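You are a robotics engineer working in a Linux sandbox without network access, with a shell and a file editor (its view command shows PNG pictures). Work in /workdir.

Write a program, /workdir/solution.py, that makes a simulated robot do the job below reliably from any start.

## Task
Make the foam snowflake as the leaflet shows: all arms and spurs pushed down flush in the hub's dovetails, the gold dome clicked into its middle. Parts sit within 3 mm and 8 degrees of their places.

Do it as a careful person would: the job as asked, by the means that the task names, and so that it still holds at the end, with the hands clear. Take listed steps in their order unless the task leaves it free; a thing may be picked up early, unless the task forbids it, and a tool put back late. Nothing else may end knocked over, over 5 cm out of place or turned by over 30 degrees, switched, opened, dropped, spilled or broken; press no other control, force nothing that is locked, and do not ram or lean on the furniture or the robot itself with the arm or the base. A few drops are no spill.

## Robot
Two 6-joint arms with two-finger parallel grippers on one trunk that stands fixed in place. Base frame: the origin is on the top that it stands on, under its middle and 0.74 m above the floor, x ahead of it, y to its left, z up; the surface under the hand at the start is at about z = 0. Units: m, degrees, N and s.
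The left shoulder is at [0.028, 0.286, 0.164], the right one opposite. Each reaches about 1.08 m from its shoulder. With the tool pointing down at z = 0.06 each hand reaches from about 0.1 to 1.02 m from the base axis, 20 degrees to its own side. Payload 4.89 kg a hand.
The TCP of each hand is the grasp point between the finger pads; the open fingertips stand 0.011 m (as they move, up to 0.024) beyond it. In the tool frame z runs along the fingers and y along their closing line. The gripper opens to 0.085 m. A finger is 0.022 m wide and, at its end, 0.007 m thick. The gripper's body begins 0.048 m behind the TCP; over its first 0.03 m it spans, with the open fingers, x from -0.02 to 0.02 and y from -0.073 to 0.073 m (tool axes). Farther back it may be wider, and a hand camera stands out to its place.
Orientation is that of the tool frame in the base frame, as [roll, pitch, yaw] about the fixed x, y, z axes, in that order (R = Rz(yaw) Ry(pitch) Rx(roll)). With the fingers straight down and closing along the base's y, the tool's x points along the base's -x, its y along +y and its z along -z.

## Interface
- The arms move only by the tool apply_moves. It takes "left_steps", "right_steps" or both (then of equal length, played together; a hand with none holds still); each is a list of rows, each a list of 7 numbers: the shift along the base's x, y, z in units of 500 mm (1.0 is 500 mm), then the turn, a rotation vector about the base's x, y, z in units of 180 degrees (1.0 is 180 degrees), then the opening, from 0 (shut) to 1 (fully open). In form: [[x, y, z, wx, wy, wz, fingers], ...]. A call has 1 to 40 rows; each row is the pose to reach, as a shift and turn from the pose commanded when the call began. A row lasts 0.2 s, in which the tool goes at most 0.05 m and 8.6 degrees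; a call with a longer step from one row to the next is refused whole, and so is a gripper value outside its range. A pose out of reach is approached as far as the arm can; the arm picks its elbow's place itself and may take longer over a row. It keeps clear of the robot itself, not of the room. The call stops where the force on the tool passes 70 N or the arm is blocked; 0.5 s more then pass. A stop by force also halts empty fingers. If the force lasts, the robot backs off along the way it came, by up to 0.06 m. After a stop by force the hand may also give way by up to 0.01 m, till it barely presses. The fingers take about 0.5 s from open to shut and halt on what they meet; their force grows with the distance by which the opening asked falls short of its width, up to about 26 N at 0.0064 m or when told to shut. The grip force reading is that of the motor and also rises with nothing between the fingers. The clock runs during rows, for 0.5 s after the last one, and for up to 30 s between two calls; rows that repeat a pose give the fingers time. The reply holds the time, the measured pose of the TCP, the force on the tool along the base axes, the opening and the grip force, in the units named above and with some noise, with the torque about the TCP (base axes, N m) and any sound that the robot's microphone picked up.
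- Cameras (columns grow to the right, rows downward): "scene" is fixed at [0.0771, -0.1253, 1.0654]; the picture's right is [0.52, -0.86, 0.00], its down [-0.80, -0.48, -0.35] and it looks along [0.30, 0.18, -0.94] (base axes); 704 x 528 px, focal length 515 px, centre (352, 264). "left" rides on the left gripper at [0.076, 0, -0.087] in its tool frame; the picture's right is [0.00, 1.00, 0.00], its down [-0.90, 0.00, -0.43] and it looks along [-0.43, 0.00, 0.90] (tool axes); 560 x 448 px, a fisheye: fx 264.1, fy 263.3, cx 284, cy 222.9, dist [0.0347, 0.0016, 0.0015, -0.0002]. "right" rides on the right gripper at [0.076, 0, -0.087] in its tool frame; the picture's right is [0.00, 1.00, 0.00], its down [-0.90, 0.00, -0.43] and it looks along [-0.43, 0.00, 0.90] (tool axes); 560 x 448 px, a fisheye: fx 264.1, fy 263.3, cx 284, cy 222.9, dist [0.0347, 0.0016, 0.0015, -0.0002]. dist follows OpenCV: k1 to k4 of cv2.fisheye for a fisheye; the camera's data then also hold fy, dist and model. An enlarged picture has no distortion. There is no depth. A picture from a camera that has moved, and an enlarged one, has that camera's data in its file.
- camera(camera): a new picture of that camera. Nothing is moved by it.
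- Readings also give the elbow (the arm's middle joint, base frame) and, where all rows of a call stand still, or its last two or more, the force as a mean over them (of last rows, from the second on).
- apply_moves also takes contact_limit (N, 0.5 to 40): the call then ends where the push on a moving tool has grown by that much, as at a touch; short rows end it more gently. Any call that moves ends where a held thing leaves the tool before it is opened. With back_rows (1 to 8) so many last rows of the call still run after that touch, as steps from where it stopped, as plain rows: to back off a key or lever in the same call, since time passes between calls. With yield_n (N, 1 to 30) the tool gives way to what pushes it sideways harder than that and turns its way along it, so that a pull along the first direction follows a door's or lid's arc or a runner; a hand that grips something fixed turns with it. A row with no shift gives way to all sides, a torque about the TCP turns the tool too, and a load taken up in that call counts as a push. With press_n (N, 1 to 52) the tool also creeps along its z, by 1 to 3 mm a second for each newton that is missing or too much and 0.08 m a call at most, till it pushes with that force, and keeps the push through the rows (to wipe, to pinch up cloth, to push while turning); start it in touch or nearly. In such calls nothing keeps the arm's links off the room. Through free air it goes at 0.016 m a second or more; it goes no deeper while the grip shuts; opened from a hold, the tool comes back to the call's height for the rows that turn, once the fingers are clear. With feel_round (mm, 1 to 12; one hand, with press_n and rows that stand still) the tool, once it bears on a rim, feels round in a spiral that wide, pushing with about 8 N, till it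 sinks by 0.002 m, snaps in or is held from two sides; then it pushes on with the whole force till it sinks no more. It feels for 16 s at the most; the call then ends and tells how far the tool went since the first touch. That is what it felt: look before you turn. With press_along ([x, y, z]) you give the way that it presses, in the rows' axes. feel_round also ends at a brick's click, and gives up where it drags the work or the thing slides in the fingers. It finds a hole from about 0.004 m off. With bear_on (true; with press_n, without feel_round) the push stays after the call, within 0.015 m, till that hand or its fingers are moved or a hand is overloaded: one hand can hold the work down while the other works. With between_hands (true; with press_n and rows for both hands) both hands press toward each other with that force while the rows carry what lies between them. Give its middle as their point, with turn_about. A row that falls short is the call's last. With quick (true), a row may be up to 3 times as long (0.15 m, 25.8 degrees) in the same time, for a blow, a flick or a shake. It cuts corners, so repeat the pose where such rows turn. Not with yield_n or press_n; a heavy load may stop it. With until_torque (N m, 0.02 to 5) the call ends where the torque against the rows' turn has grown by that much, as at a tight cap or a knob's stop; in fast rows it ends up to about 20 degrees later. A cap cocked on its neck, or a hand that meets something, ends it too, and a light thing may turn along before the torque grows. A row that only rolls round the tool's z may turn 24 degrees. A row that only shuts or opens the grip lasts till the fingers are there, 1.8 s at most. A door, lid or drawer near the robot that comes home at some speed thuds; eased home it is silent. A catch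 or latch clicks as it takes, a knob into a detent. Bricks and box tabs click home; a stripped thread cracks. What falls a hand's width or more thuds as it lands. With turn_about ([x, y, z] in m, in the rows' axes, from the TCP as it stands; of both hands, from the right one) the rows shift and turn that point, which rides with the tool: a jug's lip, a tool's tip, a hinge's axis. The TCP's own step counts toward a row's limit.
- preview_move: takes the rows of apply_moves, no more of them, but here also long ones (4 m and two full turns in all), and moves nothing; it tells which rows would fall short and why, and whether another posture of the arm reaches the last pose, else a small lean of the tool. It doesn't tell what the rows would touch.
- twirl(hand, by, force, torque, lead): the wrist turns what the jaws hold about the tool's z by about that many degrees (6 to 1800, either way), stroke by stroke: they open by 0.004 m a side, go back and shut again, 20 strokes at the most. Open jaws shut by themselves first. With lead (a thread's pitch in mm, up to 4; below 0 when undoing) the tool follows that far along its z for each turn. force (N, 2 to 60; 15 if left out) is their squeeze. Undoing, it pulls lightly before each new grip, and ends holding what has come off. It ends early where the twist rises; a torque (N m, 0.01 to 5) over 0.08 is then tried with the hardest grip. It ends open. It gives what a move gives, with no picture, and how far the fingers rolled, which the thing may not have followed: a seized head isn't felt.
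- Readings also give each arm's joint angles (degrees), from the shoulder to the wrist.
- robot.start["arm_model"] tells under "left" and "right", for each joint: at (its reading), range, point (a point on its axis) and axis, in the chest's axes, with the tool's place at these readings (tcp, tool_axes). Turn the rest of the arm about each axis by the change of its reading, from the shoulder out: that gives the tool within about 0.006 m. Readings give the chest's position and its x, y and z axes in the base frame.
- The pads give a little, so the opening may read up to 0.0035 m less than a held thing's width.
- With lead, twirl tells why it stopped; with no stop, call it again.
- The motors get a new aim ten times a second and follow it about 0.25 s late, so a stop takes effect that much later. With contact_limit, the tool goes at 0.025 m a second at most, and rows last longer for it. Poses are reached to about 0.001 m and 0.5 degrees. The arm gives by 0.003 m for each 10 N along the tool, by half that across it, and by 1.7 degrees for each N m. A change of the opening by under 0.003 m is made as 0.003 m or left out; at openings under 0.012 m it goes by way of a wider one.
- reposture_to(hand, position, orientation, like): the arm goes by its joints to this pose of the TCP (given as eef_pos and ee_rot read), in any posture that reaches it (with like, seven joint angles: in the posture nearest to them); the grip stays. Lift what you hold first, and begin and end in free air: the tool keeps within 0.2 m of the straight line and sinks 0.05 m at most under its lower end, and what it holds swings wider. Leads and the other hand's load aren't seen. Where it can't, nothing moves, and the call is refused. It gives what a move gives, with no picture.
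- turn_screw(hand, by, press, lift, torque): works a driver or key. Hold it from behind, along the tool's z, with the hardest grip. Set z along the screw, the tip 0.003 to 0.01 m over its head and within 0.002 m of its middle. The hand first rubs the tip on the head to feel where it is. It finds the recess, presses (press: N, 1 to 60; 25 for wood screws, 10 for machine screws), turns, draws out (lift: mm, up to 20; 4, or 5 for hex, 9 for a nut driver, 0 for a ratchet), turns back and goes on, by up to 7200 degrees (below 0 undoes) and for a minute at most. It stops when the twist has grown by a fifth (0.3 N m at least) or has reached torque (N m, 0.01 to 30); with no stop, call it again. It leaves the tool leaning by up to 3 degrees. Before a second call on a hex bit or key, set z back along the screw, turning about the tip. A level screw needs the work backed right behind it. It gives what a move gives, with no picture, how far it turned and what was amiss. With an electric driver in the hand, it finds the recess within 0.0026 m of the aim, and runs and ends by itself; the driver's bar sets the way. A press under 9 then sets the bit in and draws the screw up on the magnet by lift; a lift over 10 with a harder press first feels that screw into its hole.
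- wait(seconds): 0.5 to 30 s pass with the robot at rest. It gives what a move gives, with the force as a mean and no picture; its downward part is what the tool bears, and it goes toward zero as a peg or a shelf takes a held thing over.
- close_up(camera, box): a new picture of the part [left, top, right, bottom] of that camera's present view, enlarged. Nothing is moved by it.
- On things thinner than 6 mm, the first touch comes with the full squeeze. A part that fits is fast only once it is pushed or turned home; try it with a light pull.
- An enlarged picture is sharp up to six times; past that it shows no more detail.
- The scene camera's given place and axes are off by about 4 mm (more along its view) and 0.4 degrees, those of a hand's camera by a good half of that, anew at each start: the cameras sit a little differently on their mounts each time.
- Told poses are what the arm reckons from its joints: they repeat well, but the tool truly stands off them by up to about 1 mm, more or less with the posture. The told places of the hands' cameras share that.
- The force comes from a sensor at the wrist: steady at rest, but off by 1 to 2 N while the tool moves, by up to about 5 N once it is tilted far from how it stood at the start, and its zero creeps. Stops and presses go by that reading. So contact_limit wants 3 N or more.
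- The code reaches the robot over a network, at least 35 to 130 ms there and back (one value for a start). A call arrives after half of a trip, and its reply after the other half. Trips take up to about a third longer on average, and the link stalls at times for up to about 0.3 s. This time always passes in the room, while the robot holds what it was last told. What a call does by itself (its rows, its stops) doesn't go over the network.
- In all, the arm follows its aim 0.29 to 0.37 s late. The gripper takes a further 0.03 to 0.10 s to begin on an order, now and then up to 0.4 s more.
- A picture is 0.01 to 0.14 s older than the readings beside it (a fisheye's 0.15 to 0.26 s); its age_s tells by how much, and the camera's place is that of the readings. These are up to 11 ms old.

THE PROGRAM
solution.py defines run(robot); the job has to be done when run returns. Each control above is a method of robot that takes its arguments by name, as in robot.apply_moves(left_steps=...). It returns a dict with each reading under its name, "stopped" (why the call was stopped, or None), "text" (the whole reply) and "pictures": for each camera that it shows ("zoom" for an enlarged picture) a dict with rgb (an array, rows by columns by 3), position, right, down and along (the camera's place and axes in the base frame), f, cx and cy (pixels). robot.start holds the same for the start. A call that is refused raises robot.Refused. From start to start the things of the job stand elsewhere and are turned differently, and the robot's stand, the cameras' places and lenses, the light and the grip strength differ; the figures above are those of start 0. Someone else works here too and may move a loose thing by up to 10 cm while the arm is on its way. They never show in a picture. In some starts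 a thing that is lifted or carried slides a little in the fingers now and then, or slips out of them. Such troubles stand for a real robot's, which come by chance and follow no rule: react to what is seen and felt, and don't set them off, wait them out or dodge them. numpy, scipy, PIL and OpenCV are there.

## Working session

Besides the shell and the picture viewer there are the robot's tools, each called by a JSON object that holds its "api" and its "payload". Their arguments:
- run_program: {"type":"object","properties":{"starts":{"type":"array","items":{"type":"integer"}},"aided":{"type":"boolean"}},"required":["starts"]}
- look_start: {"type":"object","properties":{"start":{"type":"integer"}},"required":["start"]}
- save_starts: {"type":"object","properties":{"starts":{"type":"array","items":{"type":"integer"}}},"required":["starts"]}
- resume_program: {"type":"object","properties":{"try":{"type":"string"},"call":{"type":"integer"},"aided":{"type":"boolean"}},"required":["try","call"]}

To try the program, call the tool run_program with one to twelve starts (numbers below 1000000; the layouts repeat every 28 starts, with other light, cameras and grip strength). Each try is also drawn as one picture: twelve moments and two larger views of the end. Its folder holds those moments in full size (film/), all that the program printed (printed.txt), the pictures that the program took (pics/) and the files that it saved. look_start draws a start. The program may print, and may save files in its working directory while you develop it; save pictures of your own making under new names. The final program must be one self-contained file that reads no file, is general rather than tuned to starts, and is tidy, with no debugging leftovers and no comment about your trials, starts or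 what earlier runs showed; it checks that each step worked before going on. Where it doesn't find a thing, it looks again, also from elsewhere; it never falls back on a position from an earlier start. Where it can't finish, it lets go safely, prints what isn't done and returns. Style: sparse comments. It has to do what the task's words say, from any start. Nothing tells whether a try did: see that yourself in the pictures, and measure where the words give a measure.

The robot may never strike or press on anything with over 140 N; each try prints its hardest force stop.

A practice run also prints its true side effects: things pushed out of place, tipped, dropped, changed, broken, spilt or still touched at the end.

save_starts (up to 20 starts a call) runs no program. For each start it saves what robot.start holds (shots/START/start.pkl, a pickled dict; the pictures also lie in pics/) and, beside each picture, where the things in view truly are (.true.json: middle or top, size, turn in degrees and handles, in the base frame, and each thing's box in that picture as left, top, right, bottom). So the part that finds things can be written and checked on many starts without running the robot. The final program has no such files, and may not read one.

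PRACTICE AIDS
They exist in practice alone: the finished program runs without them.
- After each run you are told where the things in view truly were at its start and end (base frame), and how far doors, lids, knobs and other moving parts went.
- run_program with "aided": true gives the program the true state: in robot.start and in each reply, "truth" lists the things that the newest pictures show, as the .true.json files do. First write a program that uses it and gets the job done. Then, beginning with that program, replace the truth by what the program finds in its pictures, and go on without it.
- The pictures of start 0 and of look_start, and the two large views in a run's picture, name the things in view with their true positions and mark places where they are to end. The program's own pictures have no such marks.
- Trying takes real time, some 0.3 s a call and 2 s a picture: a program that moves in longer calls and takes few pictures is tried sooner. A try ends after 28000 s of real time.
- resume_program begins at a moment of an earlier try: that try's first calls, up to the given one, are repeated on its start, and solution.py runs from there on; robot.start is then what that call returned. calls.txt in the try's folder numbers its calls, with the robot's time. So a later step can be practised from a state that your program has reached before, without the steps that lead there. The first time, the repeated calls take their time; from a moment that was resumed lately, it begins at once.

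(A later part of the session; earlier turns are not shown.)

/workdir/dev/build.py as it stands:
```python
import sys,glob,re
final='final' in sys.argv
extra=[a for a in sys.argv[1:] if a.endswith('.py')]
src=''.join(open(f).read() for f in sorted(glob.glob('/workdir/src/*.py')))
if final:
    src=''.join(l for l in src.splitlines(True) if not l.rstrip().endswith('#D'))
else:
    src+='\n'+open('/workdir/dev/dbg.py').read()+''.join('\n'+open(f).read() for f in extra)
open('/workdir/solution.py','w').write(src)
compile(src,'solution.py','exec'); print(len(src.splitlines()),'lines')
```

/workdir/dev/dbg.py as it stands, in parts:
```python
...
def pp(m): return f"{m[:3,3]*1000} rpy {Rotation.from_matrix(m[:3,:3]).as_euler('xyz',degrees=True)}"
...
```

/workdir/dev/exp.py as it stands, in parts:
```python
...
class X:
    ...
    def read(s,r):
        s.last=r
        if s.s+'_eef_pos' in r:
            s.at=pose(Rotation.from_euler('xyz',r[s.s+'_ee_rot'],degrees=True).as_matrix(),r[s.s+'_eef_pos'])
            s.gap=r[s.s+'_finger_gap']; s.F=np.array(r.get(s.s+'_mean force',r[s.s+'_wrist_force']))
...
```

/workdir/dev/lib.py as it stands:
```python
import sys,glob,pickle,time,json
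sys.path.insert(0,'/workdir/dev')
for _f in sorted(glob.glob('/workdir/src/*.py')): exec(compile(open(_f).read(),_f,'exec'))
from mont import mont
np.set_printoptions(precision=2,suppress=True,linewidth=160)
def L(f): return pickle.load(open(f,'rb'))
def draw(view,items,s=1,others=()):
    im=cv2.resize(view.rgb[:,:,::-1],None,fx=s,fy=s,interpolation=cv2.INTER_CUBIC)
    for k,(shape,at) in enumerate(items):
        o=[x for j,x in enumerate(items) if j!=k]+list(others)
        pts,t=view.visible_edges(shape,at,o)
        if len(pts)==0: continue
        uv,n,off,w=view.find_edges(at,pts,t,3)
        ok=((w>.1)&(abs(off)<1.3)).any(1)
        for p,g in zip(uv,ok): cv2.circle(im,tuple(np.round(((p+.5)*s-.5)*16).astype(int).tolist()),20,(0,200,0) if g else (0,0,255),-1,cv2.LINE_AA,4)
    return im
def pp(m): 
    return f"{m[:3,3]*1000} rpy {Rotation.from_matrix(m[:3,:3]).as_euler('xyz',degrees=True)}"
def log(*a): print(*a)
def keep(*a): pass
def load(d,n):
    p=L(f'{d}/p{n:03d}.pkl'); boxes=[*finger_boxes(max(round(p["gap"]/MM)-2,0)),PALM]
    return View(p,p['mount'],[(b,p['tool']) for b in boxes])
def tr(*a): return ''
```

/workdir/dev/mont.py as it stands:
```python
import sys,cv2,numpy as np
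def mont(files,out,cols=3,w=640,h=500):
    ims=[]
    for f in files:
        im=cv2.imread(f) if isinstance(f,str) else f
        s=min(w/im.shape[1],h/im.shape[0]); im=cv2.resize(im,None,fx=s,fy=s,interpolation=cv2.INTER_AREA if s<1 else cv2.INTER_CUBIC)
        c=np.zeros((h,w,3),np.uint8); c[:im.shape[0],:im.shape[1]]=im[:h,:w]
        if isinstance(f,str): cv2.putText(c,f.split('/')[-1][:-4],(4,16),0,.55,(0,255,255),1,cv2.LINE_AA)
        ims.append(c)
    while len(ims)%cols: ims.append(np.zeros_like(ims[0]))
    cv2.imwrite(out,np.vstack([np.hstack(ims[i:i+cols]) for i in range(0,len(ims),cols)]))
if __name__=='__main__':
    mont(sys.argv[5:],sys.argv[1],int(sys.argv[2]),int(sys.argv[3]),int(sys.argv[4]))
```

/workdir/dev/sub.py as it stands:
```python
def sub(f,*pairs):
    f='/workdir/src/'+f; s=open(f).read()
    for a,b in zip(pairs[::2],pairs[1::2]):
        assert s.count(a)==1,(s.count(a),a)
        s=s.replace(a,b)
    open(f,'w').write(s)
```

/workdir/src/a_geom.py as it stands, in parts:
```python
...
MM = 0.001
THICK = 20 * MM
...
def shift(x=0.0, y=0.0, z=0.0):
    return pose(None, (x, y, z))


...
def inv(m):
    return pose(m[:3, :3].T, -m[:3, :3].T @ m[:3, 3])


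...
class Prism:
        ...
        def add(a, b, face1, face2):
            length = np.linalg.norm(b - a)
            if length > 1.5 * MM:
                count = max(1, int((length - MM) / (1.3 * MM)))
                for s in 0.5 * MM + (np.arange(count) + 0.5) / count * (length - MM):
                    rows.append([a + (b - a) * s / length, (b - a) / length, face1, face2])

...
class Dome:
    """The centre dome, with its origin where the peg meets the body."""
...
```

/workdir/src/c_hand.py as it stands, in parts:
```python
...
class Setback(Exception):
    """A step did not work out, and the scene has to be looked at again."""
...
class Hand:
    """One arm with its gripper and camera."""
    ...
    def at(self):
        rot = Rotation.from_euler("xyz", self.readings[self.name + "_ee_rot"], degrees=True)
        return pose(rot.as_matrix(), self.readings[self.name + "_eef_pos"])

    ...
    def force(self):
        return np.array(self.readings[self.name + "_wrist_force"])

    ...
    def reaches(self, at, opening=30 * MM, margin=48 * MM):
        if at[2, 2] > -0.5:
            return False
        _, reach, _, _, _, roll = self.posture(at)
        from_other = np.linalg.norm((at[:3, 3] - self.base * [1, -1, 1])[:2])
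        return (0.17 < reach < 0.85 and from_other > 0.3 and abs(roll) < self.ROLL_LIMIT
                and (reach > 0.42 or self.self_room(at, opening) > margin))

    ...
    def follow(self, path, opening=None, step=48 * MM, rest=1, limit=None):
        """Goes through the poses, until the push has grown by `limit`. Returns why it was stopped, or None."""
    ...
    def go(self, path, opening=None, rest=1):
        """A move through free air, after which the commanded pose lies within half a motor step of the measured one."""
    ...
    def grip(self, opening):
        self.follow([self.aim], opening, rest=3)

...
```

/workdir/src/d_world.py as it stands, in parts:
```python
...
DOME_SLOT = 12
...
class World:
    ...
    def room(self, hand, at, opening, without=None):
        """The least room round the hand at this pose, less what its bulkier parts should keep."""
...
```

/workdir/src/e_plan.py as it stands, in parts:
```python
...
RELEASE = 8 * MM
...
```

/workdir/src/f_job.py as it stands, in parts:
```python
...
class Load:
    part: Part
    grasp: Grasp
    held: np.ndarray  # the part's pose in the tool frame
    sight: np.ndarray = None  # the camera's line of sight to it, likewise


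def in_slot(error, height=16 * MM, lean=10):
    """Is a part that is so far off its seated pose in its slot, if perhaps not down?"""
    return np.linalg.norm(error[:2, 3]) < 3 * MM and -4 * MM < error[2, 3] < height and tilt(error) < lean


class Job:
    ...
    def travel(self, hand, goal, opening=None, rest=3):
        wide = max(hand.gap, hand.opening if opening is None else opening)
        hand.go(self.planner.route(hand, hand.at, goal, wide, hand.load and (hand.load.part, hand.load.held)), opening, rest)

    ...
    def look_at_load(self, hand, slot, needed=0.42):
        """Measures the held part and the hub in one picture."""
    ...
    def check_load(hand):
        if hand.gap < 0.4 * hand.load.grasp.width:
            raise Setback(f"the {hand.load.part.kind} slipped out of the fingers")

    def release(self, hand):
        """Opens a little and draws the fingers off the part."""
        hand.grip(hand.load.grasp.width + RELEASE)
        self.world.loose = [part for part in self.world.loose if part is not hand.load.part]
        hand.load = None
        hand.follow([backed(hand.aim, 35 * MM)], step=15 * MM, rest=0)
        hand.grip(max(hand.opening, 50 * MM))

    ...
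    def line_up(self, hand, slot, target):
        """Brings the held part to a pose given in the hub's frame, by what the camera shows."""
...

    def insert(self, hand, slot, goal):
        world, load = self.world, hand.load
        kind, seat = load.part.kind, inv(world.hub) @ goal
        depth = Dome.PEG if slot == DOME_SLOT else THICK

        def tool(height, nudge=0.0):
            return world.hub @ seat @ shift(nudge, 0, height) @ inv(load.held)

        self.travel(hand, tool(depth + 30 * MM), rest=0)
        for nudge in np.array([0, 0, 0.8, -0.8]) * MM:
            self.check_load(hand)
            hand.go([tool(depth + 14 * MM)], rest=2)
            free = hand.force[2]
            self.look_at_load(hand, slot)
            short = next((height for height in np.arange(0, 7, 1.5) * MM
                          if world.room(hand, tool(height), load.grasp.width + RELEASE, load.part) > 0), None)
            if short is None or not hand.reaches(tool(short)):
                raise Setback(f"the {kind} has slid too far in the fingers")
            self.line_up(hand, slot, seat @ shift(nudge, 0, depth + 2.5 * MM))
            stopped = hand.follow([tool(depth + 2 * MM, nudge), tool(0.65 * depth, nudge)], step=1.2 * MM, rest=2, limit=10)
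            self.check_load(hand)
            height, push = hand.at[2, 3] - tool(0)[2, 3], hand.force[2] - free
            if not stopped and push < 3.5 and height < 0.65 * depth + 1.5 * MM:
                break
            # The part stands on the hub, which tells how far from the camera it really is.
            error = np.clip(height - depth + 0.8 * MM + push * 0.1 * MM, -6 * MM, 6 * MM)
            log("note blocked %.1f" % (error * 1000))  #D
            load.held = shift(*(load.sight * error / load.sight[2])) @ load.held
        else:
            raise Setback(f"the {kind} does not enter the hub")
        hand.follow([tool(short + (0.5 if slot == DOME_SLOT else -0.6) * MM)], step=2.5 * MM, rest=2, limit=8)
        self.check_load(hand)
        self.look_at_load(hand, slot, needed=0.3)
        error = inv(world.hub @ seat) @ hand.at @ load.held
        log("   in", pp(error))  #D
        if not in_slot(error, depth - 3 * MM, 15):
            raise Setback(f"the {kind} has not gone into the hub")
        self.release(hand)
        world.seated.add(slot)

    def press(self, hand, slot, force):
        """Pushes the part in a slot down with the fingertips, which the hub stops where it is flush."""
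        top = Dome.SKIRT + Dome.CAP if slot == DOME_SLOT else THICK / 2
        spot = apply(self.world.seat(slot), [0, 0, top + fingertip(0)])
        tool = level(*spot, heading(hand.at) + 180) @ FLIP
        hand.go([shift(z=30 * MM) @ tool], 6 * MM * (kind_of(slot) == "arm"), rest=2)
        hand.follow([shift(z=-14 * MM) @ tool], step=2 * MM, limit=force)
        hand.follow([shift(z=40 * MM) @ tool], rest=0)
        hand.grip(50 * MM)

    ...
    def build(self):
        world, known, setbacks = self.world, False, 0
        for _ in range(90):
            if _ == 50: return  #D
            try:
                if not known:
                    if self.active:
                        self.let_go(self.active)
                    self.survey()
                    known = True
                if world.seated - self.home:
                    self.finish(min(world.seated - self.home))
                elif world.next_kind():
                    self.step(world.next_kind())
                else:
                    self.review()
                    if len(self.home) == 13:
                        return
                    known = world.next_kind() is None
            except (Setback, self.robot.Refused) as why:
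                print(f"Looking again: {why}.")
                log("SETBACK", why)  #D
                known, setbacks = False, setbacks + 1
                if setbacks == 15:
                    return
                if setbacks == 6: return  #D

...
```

```bash
cd /workdir; python dev/sum.py runs/019*; ls runs/019_start47 | grep -v pkl; grep -n "seat 2 " runs/019_start47/log.txt | cut -c1-200
```

```text
019_start32 t 572 Fmax 5 load 0.51/0.87 hub 0.84/0.89 again 0.77/0.96
   rS2 rS8 rS10 lS4 lS0 lS6 lA7 rA5 lA9 lA> lA3 lA> lA1 rA> rA11 rD12 * ~snap
019_start33 t 538 Fmax 3 load 0.66/0.89 hub 0.85/0.91 again 0.88/0.97
   lS6 rS2 rS10 rS4 rS0 rS8 rA5 rA11 lA7 lA1 lA> lA3 rA> rA9 rD12 * ~snap
019_start34 t 594 Fmax 4 load 0.59/0.88 hub 0.84/0.90 again 0.09/0.96
   rS0 rS10 rS10 lS6 lS8 rS4 rS> rS2 lA7 lA1 rA5 lA9 lA> lA11 rA> rA> * rA3 rD12 * ~snap
019_start35 t 545 Fmax 4 load 0.67/0.88 hub 0.82/0.90 again 0.01/0.97
   rS0 lS8 lS8 lS6 lS10 rS4 lS2 lA7 lA1 rA5 rA3 rA9 lA> lA11 rD12 * ~snap
019_start36 t 613 Fmax 4 load 0.70/0.83 hub 0.79/0.89 again 0.68/0.95
   rS10 rS4 lS8 lS2 lS0 * lA> rS> rS6 lA3 lA1 
   !!352 line 363: the arm is not between the fingers
   rA5 rA7 lA1 lA9 lA> lA11 rD12 * ~snap
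019_start39 t 588 Fmax 7 load 0.48/0.82 hub 0.84/0.90 again 0.82/0.95
   lS2 lS0 rS4 lS6 lS8 lS> lS10 lA7 lA3 rA5 * rA1 rA> rA9 lA> lA11 rD12 * ~snap
019_start40 t 622 Fmax 5 load 0.65/0.86 hub 0.82/0.90 again 0.84/0.98
   lS2 * lS6 rS10 rS0 rS> rS4 lS> lS8 rA3 rA9 * rA1 rA11 lA> lA7 lA> lA5 rD12 * ~snap
019_start41 t 556 Fmax 4 load 0.71/0.84 hub 0.81/0.89 again 0.81/0.96
   rS0 rS2 
   !!104 line 124: the spur is not between the fingers
   lS2 lS4 lS10 rS6 rS8 rA5 rA1 rA3 rA3 lA7 lA11 lA> lA9 rD12 * ~snap
019_start43 t 568 Fmax 4 load 0.69/0.82 hub 0.82/0.89 again 0.82/0.96
   lS8 lS6 rS2 rS10 rS> rS0 lS> * lS4 lA7 lA9 rA5 rA3 rA1 lA> * lA11 rD12 * ~snap
019_start45 t 576 Fmax 4 load 0.63/0.87 hub 0.81/0.89 again 0.83/0.96
   rS0 rS4 rS6 rS8 lS2 lS>F lS10 lA7 lA9 rA5 lA11 lA> lA3 rA> rA1 rD12 * ~snap
019_start47 t 560 Fmax 4 load 0.63/0.88 hub 0.84/0.90 again 0.77/0.97
   rS0 rS8 rS6 * rS2 * * lS10 lS> * lS4 lA7 lA9 lA1 rA5 rA3 
   !!413 line 419: the arm is not between the fingers
   rA11 rA> * rA3 rD12 * ~snap
019_start48 t 542 Fmax 6 load 0.57/0.84 hub 0.83/0.89 again 0.87/0.96
   rS8 lS4 lS10 lS0 lS6 rS> rS2 rA1 rA11 lA7 lA9 lA3 rA> * rA5 rD12 * ~snap
calls.txt
film
film.png
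log.txt
pics
printed.txt
solution.py
12:  11    seat 2 [-0.16  0.05 -0.22] rpy [-0.19 -0.28 -0.17]  0.15
206: 183    seat 2 [ 0.84 -0.02  2.38] rpy [ 0.21  1.75 -0.46] TRUE [413.  42.  22.] yaw 60 tilt 0 seen-true [-0.97 -0.64  1.69] 0.92
213: 192    seat 2 [ 0.63 -0.09  1.88] rpy [-0.26  1.11 -0.45] TRUE [413.  42.  22.] yaw 60 tilt 0 seen-true [-0.95 -0.83  1.6 ] 0.79
430: 419    seat 2 [0.7  0.1  0.33] rpy [ 0.15  0.7  -0.29] TRUE [413.  42.  22.] yaw 60 tilt 0 seen-true [-0.36 -0.61  0.46] 0.88
584: 553    seat 2 [1.38 0.05 1.16] rpy [-0.08  0.9  -0.14] TRUE [413.  42.  22.] yaw 60 tilt 0 seen-true [-0.18 -0.93  1.08] 0.84
```

```bash
cd /workdir && sed -n 183,214p runs/019_start47/log.txt | cut -c1-200; python - <<'E'
import sys; sys.path.insert(0,'dev')
from lib import *
import re
L=open('runs/019_start47/log.txt').read().splitlines()
ns=[int(L[i].split()[2]) for i in list(range(183,214))+[582] if L[i].split()[1]=='pic']
print(ns)
mont([load('runs/019_start47',n).rgb[:,:,::-1].copy() for n in ns[-6:]],'/tmp/m.png',3,500,500)
E
```

```text
 164    mv r [ 417.8 -295.    39.2] err [-0.04 -0.06  0.39 -0.1   0.1  -0.03] F [-0.1  0.1  0.2] gap 9.2 
 166    mv r [ 417.6 -294.8   89.9] err [ 0.21  0.06 -0.31 -0.1   0.1  -0.03] F [-0.5  0.2 -0.5] gap 9.2 
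 171    mv r [413.6  44.7  89.5] err [-0.14  0.07 -0.12  0.06 -0.35  0.17] F [ 0.  -0.1  0.2] gap 9.2 
 172    mv r [414.   44.8  73.5] err [-0.39 -0.16 -0.12  0.06 -0.25  0.17] F [-0.2  0.1  0.3] gap 9.2 
 172    pic 48 r (560, 560)
 172    load [ 0.61  0.47 -3.73] rpy [ 0.16 -2.98 -0.11] TRUE [412.  41.  54.] yaw 60 tilt 3 seen-true [-0.44  0.28 -0.82] 0.78
 172    hub [376.98 -19.39  21.89] rpy [-0.21 -0.23 -0.06] TRUE [377. -20.  22.] yaw -90 tilt 0 seen-true [-0.02  0.61 -0.11] 0.89
 173    mv r [415.   46.4  60.9] err [ 0.17  0.21  0.24 -0.16 -0.15  0.13] F [-0.2  0.   0.2] gap 9.2 
 173    pic 49 r (560, 560)
 173    load [ 1.95 -0.33 -2.96] rpy [-0.22  0.02  0.04] TRUE [412.  41.  42.] yaw 60 tilt 0 seen-true [ 0.46  1.03 -0.9 ] 0.95
 173    hub [377.1  -19.04  21.76] rpy [-0.16 -0.25 -0.04] TRUE [377. -20.  22.] yaw -90 tilt 0 seen-true [ 0.1   0.96 -0.24] 0.92
 173    error [ 0.05 -0.43  0.27 -0.22  0.08  0.03]
 176    mv r [415.4  46.6  51.1] err [-0.28 -0.34  0.28  0.06 -0.07  0.11] F [-0.1  0.2  0.7] gap 9.2 
 179    mv r [415.9  46.7  41.3] err [-0.42 -0.67 -3.54  0.06 -0.07  0.11] F [0.1 0.3 1. ] gap 9.2 stopped in row 8 (right hand): the force on the tool changed by as much as was asked; the 
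 179    pic 50 r (560, 560)
 179    load [-2.25  0.5   0.84] rpy [0.03 0.02 0.04] TRUE [413.  42.  22.] yaw 60 tilt 0 seen-true [-1.98 -2.7   3.48] 0.81
 179    hub [376.86 -19.24  21.84] rpy [-0.17 -0.24 -0.02] TRUE [377. -20.  22.] yaw -90 tilt 0 seen-true [-0.14  0.76 -0.16] 0.88
 179    in [-2.83 -0.29  6.83] rpy [-0.04 -0.07 -0.09]
 180    mv r [415.9  46.7  41.3] err [0. 0. 0. 0. 0. 0.] F [-0.1  0.1  0.3] gap 24.4 
 182    mv r [415.9  48.3  76.3] err [ 0.39  0.62 -0.03  0.    0.    0.  ] F [-0.1 -0.2 -0.2] gap 24.4 
 183    mv r [415.9  48.2  76.3] err [ 0.47  0.57 -0.02  0.    0.    0.  ] F [-0.1  0.  -0.3] gap 50.4 
 183    pic 51 r (560, 560)
 183    hub [376.91 -19.13  21.8 ] rpy [-0.22 -0.23 -0.04] TRUE [377. -20.  22.] yaw -90 tilt 0 seen-true [-0.09  0.87 -0.2 ] 0.88
 183    seat 2 [ 0.84 -0.02  2.38] rpy [ 0.21  1.75 -0.46] TRUE [413.  42.  22.] yaw 60 tilt 0 seen-true [-0.97 -0.64  1.69] 0.92
 185    mv r [404.5  29.4  86.2] err [ 0.33  0.23 -0.15  0.1   0.2  -0.  ] F [-0.1  0.2 -0.2] gap 0.0 
 190    mv r [405.1  29.9  56.5] err [ -0.41  -0.04 -14.45   0.1    0.3   -0.  ] F [-0.2 -0.8  1.4] gap 0.0 stopped in row 22 (right hand): the force on the tool changed by as much as was asked; the
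 191    mv r [404.   29.6  95.7] err [ 0.41  0.76  0.35 -0.1  -0.2  -0.  ] F [-0.3  0.1 -0.4] gap 0.0 
 192    mv r [404.   29.7  95.8] err [ 0.32  0.81  0.25 -0.1  -0.2  -0.  ] F [-0.3  0.1 -0.4] gap 49.6 
 192    pic 52 r (560, 560)
 192    hub [377.   -19.1   22.05] rpy [-0.21 -0.22 -0.03] TRUE [377. -20.  22.] yaw -90 tilt 0 seen-true [-0.    0.9   0.05] 0.92
 192    seat 2 [ 0.63 -0.09  1.88] rpy [-0.26  1.11 -0.45] TRUE [413.  42.  22.] yaw 60 tilt 0 seen-true [-0.95 -0.83  1.6 ] 0.79
 198    mv r [ 349.5 -599.9  339.3] err [ 0.5  0.1  0.7 -0.1 -0.4 -0. ] F [-0.1  0.6 -0.4] gap 49.6 
[48, 49, 50, 51, 52, 126]
```

View /tmp/m.png

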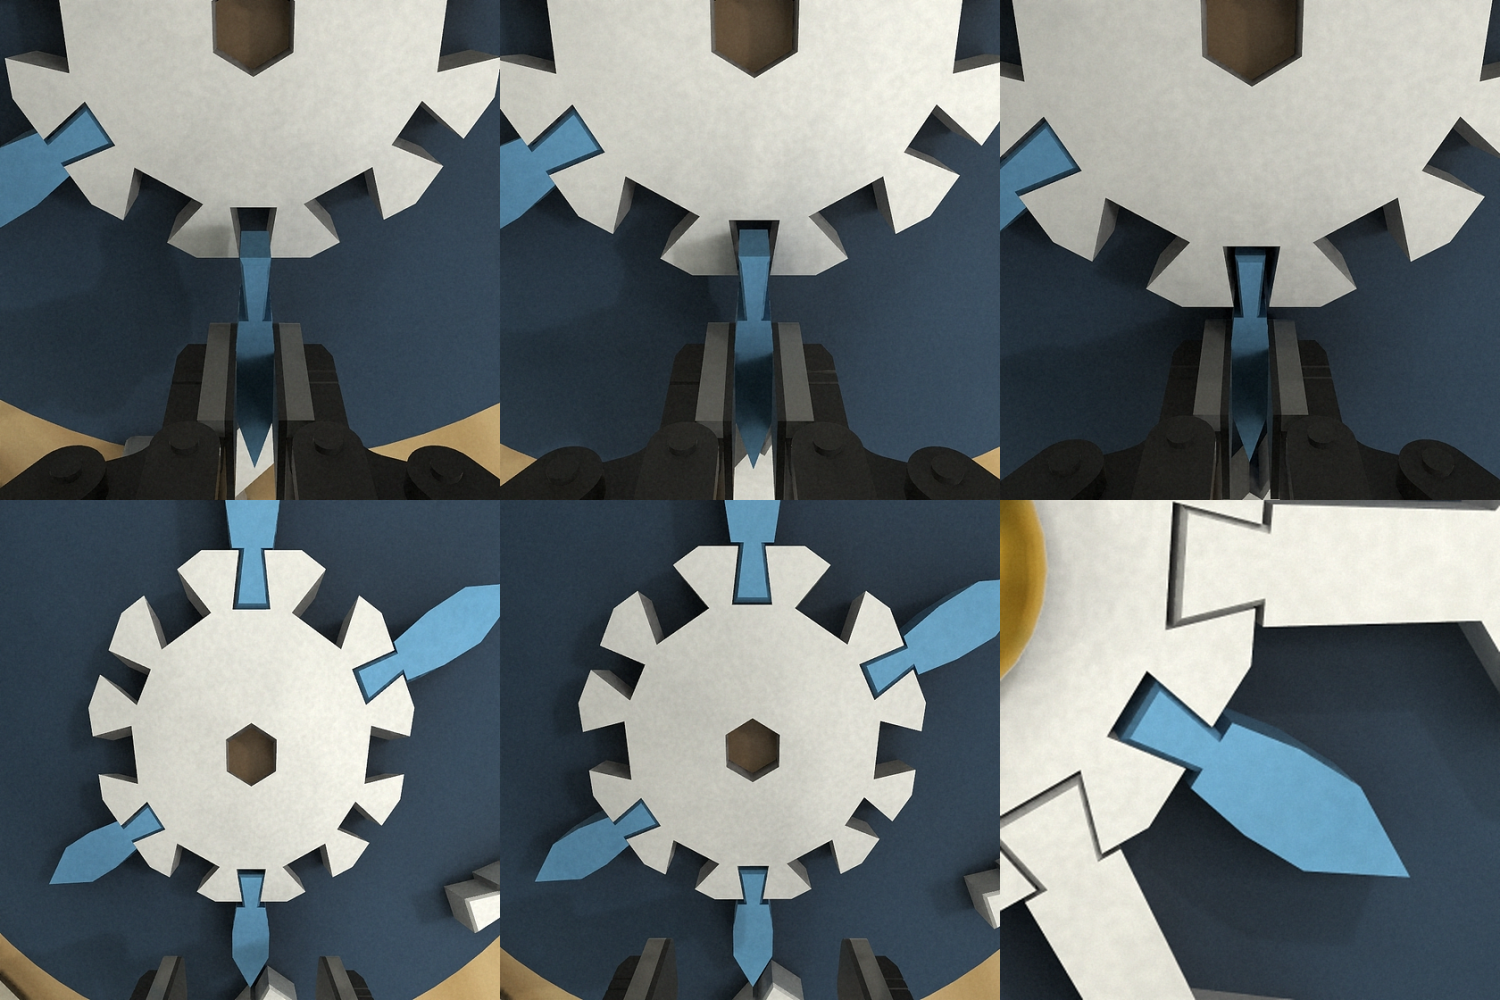

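```bash
cd /workdir && cat > /tmp/p.py <<'E'
import sys; sys.path.insert(0,'/workdir/dev')
from sub import sub
s=open('/workdir/src/f_job.py').read()
a=s.index('    def insert('); b=s.index('    def press(')
s=s[:a]+'''    def insert(self, hand, slot, goal):
        world, load = self.world, hand.load
        kind, seat = load.part.kind, inv(world.hub) @ goal
        depth = Dome.PEG if slot == DOME_SLOT else THICK

        def tool(height, nudge=0.0):
            return world.hub @ seat @ shift(nudge, 0, height) @ inv(load.held)

        def lower(path, step, limit):
            """Lowers the part. Returns the height at which it bears on something, or None."""
            stopped = hand.follow(path, step=step, rest=2, limit=limit)
            self.check_load(hand)
            push = hand.force[2] - free
            if stopped or push > 3.5 or hand.at[2, 3] > path[-1][2, 3] + 1.5 * MM:
                return hand.at[2, 3] - tool(0)[2, 3] + push * 0.1 * MM

        self.travel(hand, tool(depth + 30 * MM), rest=0)
        for nudge in np.array([0, 0, 0.8, -0.8]) * MM:
            self.check_load(hand)
            hand.go([tool(depth + 14 * MM)], rest=2)
            free = hand.force[2]
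            self.look_at_load(hand, slot)
            short = next((height for height in np.arange(0, 7, 1.5) * MM
                          if world.room(hand, tool(height), load.grasp.width + RELEASE, load.part) > 0), None)
            if short is None or not hand.reaches(tool(short)):
                raise Setback(f"the {kind} has slid too far in the fingers")
            self.line_up(hand, slot, seat @ shift(nudge, 0, depth + 2.5 * MM))
            height = lower([tool(depth + 2 * MM, nudge), tool(0.65 * depth, nudge)], 1.2 * MM, 10)
            if height is None:
                break
            log("note blocked %.1f" % ((height - depth) * 1000))  #D
            load.hangs_lower(height - depth + 0.8 * MM)
        else:
            raise Setback(f"the {kind} does not enter the hub")
        height = lower([tool(short + (0.5 if slot == DOME_SLOT else -0.6) * MM)], 2.5 * MM, 8)
        if slot != DOME_SLOT and height is not None and 1.5 * MM < height < 6 * MM:
            log("note bottomed %.1f" % (height * 1000))  #D
            load.hangs_lower(height)
            hand.follow([tool(0.3 * MM)], step=0.6 * MM, limit=5)
        self.look_at_load(hand, slot, needed=0.3)
        error = inv(world.hub @ seat) @ hand.at @ load.held
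        log("   in", pp(error))  #D
        if not in_slot(error, 5 * MM, depth - 3 * MM, 18):
            raise Setback(f"the {kind} has not gone into the hub")
        self.release(hand)
        world.seated.add(slot)

'''+s[b:]
open('/workdir/src/f_job.py','w').write(s)
sub('f_job.py',
'''likewise

''','''likewise

    def hangs_lower(self, distance):
        """Corrects the part's distance from the camera by the height at which it was felt to touch."""
        self.held = shift(*(self.sight * np.clip(distance, -6 * MM, 6 * MM) / self.sight[2])) @ self.held

''',
'def in_slot(error, height=16 * MM, lean=10):','def in_slot(error, aside=3 * MM, height=16 * MM, lean=10):',
'np.linalg.norm(error[:2, 3]) < 3 * MM and -4 * MM <','np.linalg.norm(error[:2, 3]) < aside and -5 * MM <')
E
python /tmp/p.py && python dev/build.py; head -c 600 runs/019_start47/calls.txt; echo; for s in 32 35 41 45; do echo == $s; grep -n -A12 "PLAN right dome" runs/019_start$s/log.txt | grep mv | cut -c1-60; tail -42 runs/019_start$s/calls.txt | head -14 | cut -c1-100; done
```

```text
1606 lines
1 1.1 s wait
2 5.4 s apply_moves
3 5.4 s preview_move
4 9.3 s apply_moves
5 9.4 s camera
6 9.6 s close_up
7 9.8 s preview_move
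8 11.4 s apply_moves
9 11.5 s camera
10 11.6 s close_up
11 11.9 s close_up
12 12.3 s preview_move
13 15.4 s apply_moves
14 15.5 s close_up
15 15.6 s preview_move
16 18.5 s apply_moves
17 22.2 s apply_moves
18 22.3 s close_up
19 27.1 s apply_moves
20 27.2 s preview_move
21 34.7 s apply_moves
22 34.7 s camera
23 34.8 s close_up
24 34.9 s preview_move
25 37.8 s apply_moves
26 41.5 s apply_moves
27 41.6 s close_up
28 41.7 s preview_move
29 45.8 s apply_moves
30 45.9 s came
== 32
498- 532    mv r [ 548.8 -260.1  107.7] err [-0.1   0.03  0.
501- 533    mv r [ 548.9 -262.7   78.8] err [ 0.29 -0.03 -0.
502- 535    mv r [ 549.  -262.5   47.7] err [ 0.19  0.17  0.
503- 537    mv r [ 548.9 -262.6   47.8] err [ 0.29  0.07  0.
504- 538    mv r [ 548.9 -262.7   97.6] err [ 0.29 -0.03  0.
505- 541    mv r [376.5  28.9  97.1] err [ 0.3  -0.25  0.49 
506- 542    mv r [376.7  29.4  81.4] err [-0.04  0.14  0.19 
335 531.9 s apply_moves
336 531.9 s close_up
337 532.9 s apply_moves
338 535.3 s apply_moves
339 537.0 s apply_moves
340 538.4 s apply_moves
341 540.9 s apply_moves
342 542.3 s apply_moves
343 542.3 s close_up
344 543.8 s apply_moves
345 543.9 s close_up
346 546.4 s apply_moves
347 548.1 s apply_moves
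348 548.1 s close_up
== 35
477- 502    mv r [ 536.7 -185.4  107.9] err [ 0.84  0.17 -0.
480- 504    mv r [ 537.5 -186.4   77.8] err [-0.38 -0.55  0.
481- 506    mv r [ 537.6 -186.7   47.8] err [-0.48 -0.85  0.
482- 508    mv r [ 537.6 -186.7   47.8] err [-0.48 -0.85  0.
483- 509    mv r [ 537.5 -186.5   97.9] err [-0.38 -0.65 -0.
484- 512    mv r [377.2 131.2  97.2] err [ 0.15  0.39  0.4  
485- 513    mv r [377.6 130.9  81.1] err [-0.01  0.04  0.5  
316 502.5 s apply_moves
317 502.6 s close_up
318 503.6 s apply_moves
319 505.9 s apply_moves
320 507.7 s apply_moves
321 509.1 s apply_moves
322 511.6 s apply_moves
323 513.0 s apply_moves
324 513.1 s close_up
325 514.6 s apply_moves
326 514.7 s close_up
327 517.1 s apply_moves
328 518.9 s apply_moves
329 519.0 s close_up
== 41
546- 514    mv r [ 429.3 -372.8  107.8] err [-0.25 -0.22  0.
549- 515    mv r [ 427.2 -372.    77.7] err [ 0.19  0.17  0.
550- 517    mv r [ 427.6 -372.2   48. ] err [-0.21 -0.03 -0.
551- 519    mv r [ 427.7 -372.2   48.3] err [-0.31 -0.03 -0.
552- 520    mv r [ 427.1 -372.2   97.9] err [ 0.29 -0.03 -0.
553- 523    mv r [377.   30.2  97.7] err [ 0.28 -0.15  0.22 
554- 524    mv r [376.9  30.1  81.9] err [ 0.35 -0.09  0.02 
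355 513.7 s apply_moves
356 513.8 s close_up
357 514.8 s apply_moves
358 517.1 s apply_moves
359 518.9 s apply_moves
360 520.1 s apply_moves
361 523.1 s apply_moves
362 524.4 s apply_moves
363 524.5 s close_up
364 525.9 s apply_moves
365 526.0 s close_up
366 528.5 s apply_moves
367 530.1 s apply_moves
368 530.2 s close_up
== 45
496- 536    mv r [ 556.8 -280.2  107.9] err [-0.22 -0.15 -0.
499- 537    mv r [ 559.7 -283.3   78.5] err [ 0.05  0.53 -0.
500- 540    mv r [ 559.7 -283.6   47.7] err [ 0.05  0.23  0.
501- 541    mv r [ 559.7 -283.5   47.8] err [ 0.05  0.33  0.
502- 543    mv r [ 559.5 -283.4   97.6] err [ 0.25  0.43  0.
503- 545    mv r [377.6 -19.8  97. ] err [ 0.14 -0.14  0.4  
504- 546    mv r [377.6 -20.   81. ] err [ 0.24 -0.35  0.4  
334 536.1 s apply_moves
335 536.2 s close_up
336 537.2 s apply_moves
337 539.5 s apply_moves
338 541.3 s apply_moves
339 542.6 s apply_moves
340 545.2 s apply_moves
341 546.5 s apply_moves
342 546.6 s close_up
343 548.0 s apply_moves
344 548.0 s close_up
345 550.5 s apply_moves
346 552.2 s apply_moves
347 552.2 s close_up
```

```bash
cd /workdir && cat > dev/drop.py <<'E'
# dev only: let go of what the hand holds on the way, then do the job from there
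_job = run
def run(robot):
    r = dict(robot.wait(seconds=0.5))
    h = min((Hand(robot, n, r) for n in ("right", "left")), key=lambda h: h.at[2, 3])
    d = np.array(DROP) / 500; n = int(np.linalg.norm(DROP) / 45) + 2
    rows = [[*(d * (i + 1) / n), 0, 0, 0, 0.0 if i < n - OPEN_AT else 1.0] for i in range(n)]
    robot.apply_moves(**{h.name + "_steps": rows + rows[-1:] * 3})
    robot.apply_moves(**{h.name + "_steps": [[0, 0, 0.04 * i, 0, 0, 0, 1.0] for i in (1, 2)]})
    _job(robot)
DROP, OPEN_AT = (-110, 150, 0), 3
E
python dev/build.py dev/drop.py
```

```text
1618 lines
```

{"api": "resume_program", "payload": {"try": "019_start32", "call": 340, "aided": true}}

```text
start 32: the program ran to its end; ended at 744 s after 152 calls; force stops 0; side effects: none; picture: runs/020_start32/film.png
truly, at the start (base frame, m): snowflake arm middle [0.255, 0.351, 0.022], turned 172.0 degrees; snowflake spur middle [0.281, 0.254, 0.022], turned -2.0 degrees; snowflake arm middle [0.241, 0.017, 0.022], turned -30.0 degrees; snowflake spur middle [0.394, -0.073, 0.022], turned 25.0 degrees; snowflake arm middle [0.51, 0.348, 0.022], turned 173.0 degrees; snowflake spur middle [0.434, 0.363, 0.022], turned 87.0 degrees; snowflake arm middle [0.198, -0.279, 0.016], turned -98.0 degrees; snowflake spur middle [0.322, -0.257, 0.022], turned -133.0 degrees; snowflake arm middle [0.424, 0.153, 0.022], turned 176.0 degrees; snowflake spur middle [0.27, 0.111, 0.022], turned 76.0 degrees; snowflake arm middle [0.398, -0.333, 0.022], turned -172.0 degrees; snowflake spur middle [0.291, -0.126, 0.022], turned -114.0 degrees; centre dome middle [0.549, -0.262, 0.028], turned 30.0 degrees; snowflake leaflet middle [0.636, 0.03, 0.145], turned -90.0 degrees; snowflake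 kit board middle [0.479, 0.03, 0.012], turned -90.0 degrees; snowflake hub middle [0.377, 0.03, 0.022], turned -90.0 degrees
truly, at the end (base frame, m): snowflake arm middle [0.377, 0.122, 0.022], turned 90.0 degrees; snowflake spur middle [0.446, 0.03, 0.022], turned 0.0 degrees; snowflake arm middle [0.296, -0.017, 0.022], turned -150.0 degrees; snowflake spur middle [0.411, 0.09, 0.022], turned 60.0 degrees; snowflake arm middle [0.457, 0.076, 0.022], turned 30.0 degrees; snowflake spur middle [0.308, 0.03, 0.022], turned -180.0 degrees; snowflake arm middle [0.457, -0.016, 0.022], turned -30.0 degrees; snowflake spur middle [0.412, -0.031, 0.022], turned -59.0 degrees; snowflake arm middle [0.297, 0.076, 0.022], turned 150.0 degrees; snowflake spur middle [0.342, 0.09, 0.022], turned 120.0 degrees; snowflake arm middle [0.377, -0.063, 0.022], turned -90.0 degrees; snowflake spur middle [0.342, -0.03, 0.022], turned -120.0 degrees; centre dome middle [0.377, 0.03, 0.038], turned 83.0 degrees
The snowflake is complete.
```

```bash
cd /workdir && python dev/sum.py runs/020*; grep -E "identify|PLAN|survey|again|load" runs/020_start32/log.txt | cut -c1-220
```

```text
020_start32 t 744 Fmax 6 load 0.87/0.93 hub 0.67/0.90 again 0.84/0.84
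   * rD12 * {blocked 1.4} * ~snap
 585 identify dome [ 499.33 -204.65   28.  ] 0.70 [ 492.89 -197.49   35.72] rpy [ -12.85   16.97 -153.27]TRUE [ 499. -206.   29.] yaw 22 tilt 34 seen-true [-5.81  9.16  4.85]
 601 identify dome [ 487.91 -210.37   28.  ] 0.38 [ 498.7  -201.87   30.  ] rpy [ 0.  0. -0.]TRUE [ 499. -206.   29.] yaw 22 tilt 34 seen-true [-0.3   4.13 -1.  ]
 606 identify dome [ 498.33 -203.73   28.  ] 0.93 [ 497.66 -207.83   34.73] rpy [ 19.97  27.93 -51.7 ]TRUE [ 499. -206.   29.] yaw 22 tilt 34 seen-true [-1.35 -0.72  4.07]
 606 survey [0, 1, 2, 3, 4, 5, 6, 7, 8, 9, 10, 11] ['dome'] missing []
 693 PLAN right dome [ 497.66 -207.83   34.73] rpy [ 19.97  27.93 -51.7 ] slot 12 lean 34 roll 0 w 43 skew 0 
 698    again dome [ 1.43  0.94 -1.62] rpy [ 0.34  0.59 -0.78] TRUE [ 499. -206.   29.] yaw 22 tilt 34 seen-true [ 0.22 -0.44  2.3 ] 0.84
 709    load [-0.4  -0.47 -1.74] rpy [ 0.44 -0.25 -0.  ] TRUE [376.  30.  60.] yaw 84 tilt 1 seen-true [-0.   -0.35 -0.26] 0.94
 710    load [ 0.59  0.12 -1.47] rpy [ 0.2  -0.03 -0.01] TRUE [378.  29.  49.] yaw 84 tilt 1 seen-true [-0.05 -0.33  0.12] 0.93
 714    load [-0.39 -0.15  1.21] rpy [ 0.11  0.08 -0.03] TRUE [377.  29.  62.] yaw 84 tilt 1 seen-true [-0.84 -0.62  0.31] 0.96
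 715    load [-0.72  0.18  0.94] rpy [-0.05 -0.11 -0.01] TRUE [377.  29.  51.] yaw 84 tilt 1 seen-true [-0.81 -0.26 -0.08] 0.90
 720    load [-0.47 -0.04  0.75] rpy [-0.   -0.03  0.  ] TRUE [377.  30.  39.] yaw 84 tilt 1 seen-true [-0.68 -0.32  0.38] 0.87
```

View /workdir/runs/020_start32/film.png

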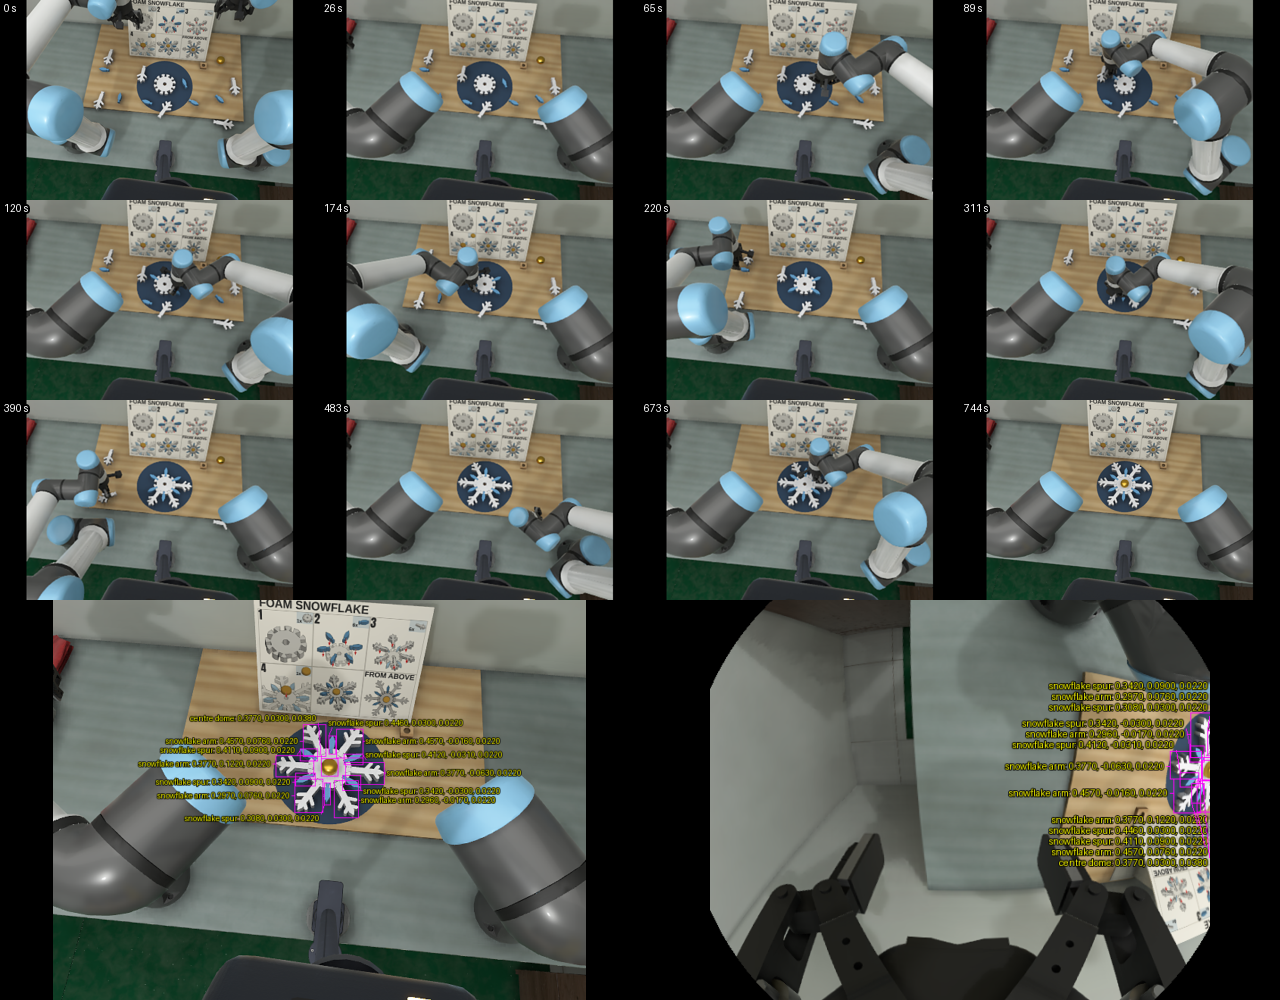

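```bash
cd /workdir && sed -i 's/^DROP, OPEN_AT.*/DROP, OPEN_AT = (-165, 265, 0), 2/' dev/drop.py && python dev/build.py dev/drop.py
```

```text
1618 lines
```

{"api": "resume_program", "payload": {"try": "019_start32", "call": 340, "aided": true}}

```text
start 32: the program ran to its end; ended at 705 s after 126 calls; force stops 0; side effects: none; picture: runs/021_start32/film.png
truly, at the start (base frame, m): snowflake arm middle [0.255, 0.351, 0.022], turned 172.0 degrees; snowflake spur middle [0.281, 0.254, 0.022], turned -2.0 degrees; snowflake arm middle [0.241, 0.017, 0.022], turned -30.0 degrees; snowflake spur middle [0.394, -0.073, 0.022], turned 25.0 degrees; snowflake arm middle [0.51, 0.348, 0.022], turned 173.0 degrees; snowflake spur middle [0.434, 0.363, 0.022], turned 87.0 degrees; snowflake arm middle [0.198, -0.279, 0.016], turned -98.0 degrees; snowflake spur middle [0.322, -0.257, 0.022], turned -133.0 degrees; snowflake arm middle [0.424, 0.153, 0.022], turned 176.0 degrees; snowflake spur middle [0.27, 0.111, 0.022], turned 76.0 degrees; snowflake arm middle [0.398, -0.333, 0.022], turned -172.0 degrees; snowflake spur middle [0.291, -0.126, 0.022], turned -114.0 degrees; centre dome middle [0.549, -0.262, 0.028], turned 30.0 degrees; snowflake leaflet middle [0.636, 0.03, 0.145], turned -90.0 degrees; snowflake kit board middle [0.479, 0.03, 0.012], turned -90.0 degrees; snowflake hub middle [0.377, 0.03, 0.022], turned -90.0 degrees
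truly, at the end (base frame, m): snowflake arm middle [0.377, 0.122, 0.022], turned 90.0 degrees; snowflake spur middle [0.446, 0.03, 0.022], turned -1.0 degrees; snowflake arm middle [0.296, -0.017, 0.022], turned -149.0 degrees; snowflake spur middle [0.412, 0.09, 0.022], turned 60.0 degrees; snowflake arm middle [0.457, 0.076, 0.022], turned 30.0 degrees; snowflake spur middle [0.308, 0.03, 0.022], turned -179.0 degrees; snowflake arm middle [0.457, -0.016, 0.022], turned -30.0 degrees; snowflake spur middle [0.412, -0.029, 0.022], turned -59.0 degrees; snowflake arm middle [0.297, 0.076, 0.022], turned 150.0 degrees; snowflake spur middle [0.342, 0.09, 0.022], turned 121.0 degrees; snowflake arm middle [0.377, -0.063, 0.022], turned -90.0 degrees; snowflake spur middle [0.342, -0.03, 0.022], turned -120.0 degrees; centre dome middle [0.377, 0.03, 0.038], turned 46.0 degrees
The snowflake is complete.
```

```bash
cd /workdir && python dev/sum.py runs/021*; grep -E "identify|PLAN|survey|again|load" runs/021_start32/log.txt | cut -c1-220 | head -30
```

```text
021_start32 t 705 Fmax 5 load 0.84/0.93 hub 0.68/0.90 again 0.77/0.77
   rD12 * ~snap
 586 identify dome [429.19 -74.56  28.  ] 0.85 [425.28 -72.37  33.01] rpy [ -11.97   32.98 -111.89]TRUE [427. -73.  29.] yaw 23 tilt 34 seen-true [-1.71  1.77  2.37]
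 586 survey [0, 1, 2, 3, 4, 5, 6, 7, 8, 9, 10, 11] ['dome'] missing []
 658 PLAN right dome [425.28 -72.37  33.01] rpy [ -11.97   32.98 -111.89] slot 12 lean 35 roll 0 w 43 skew 0 
 662    again dome [3.02 3.17 1.02] rpy [3.33 1.98 0.03] TRUE [427. -73.  29.] yaw 23 tilt 34 seen-true [-0.04 -2.05  0.95] 0.77
 673    load [-0.57  0.72 -2.48] rpy [-0.92 -0.81  0.02] TRUE [377.  31.  61.] yaw 46 tilt 4 seen-true [ 0.3  -0.47 -1.09] 0.84
 675    load [-1.05  0.06 -1.61] rpy [-1.1  -0.92  0.01] TRUE [377.  31.  50.] yaw 46 tilt 3 seen-true [ 0.53 -1.03 -0.34] 0.95
 679    load [-0.8   0.3  -1.24] rpy [-0.56 -0.81  0.  ] TRUE [377.  31.  39.] yaw 46 tilt 1 seen-true [ 0.87 -1.28  0.2 ] 0.93
```

```bash
cd /workdir && cat > dev/drops.py <<'E'
# dev only: open the fingers at a random moment of some carries
_rng = np.random.default_rng(); _left = [3]; _arm = [False]
_steps, _travel = Hand.steps, Job.travel
def _dsteps(self, rows):
    out = _steps(self, rows)
    if _arm[0] and len(rows) > 6:
        _arm[0] = False
        r = out[self.name + "_steps"]; k = int(len(r) * _rng.uniform(0.35, 1.0)) - 1
        for row in r[k:k + 3]: row[6] = 0.75
        log("note DROP", self.load.part.kind)
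    return out
def _dtravel(self, hand, goal, opening=None, rest=3):
    if hand.load and _left[0] and _rng.random() < (0.5 if hand.load.part.kind == "dome" else 0.22):
        _left[0] -= 1; _arm[0] = True
        _travel(self, hand, goal, opening, 3); _arm[0] = False
        hand.grip(0); self.check_load(hand)
    else:
        _travel(self, hand, goal, opening, rest)
Hand.steps, Job.travel = _dsteps, _dtravel
E
python - <<'E'
import sys; sys.path.insert(0,'/workdir/dev')
from sub import sub
sub('f_job.py','if setbacks == 6: return  #D','if setbacks == 9: return  #D','if _ == 50: return  #D','if _ == 65: return  #D')
E
python dev/build.py dev/drops.py
```

```text
1626 lines
```

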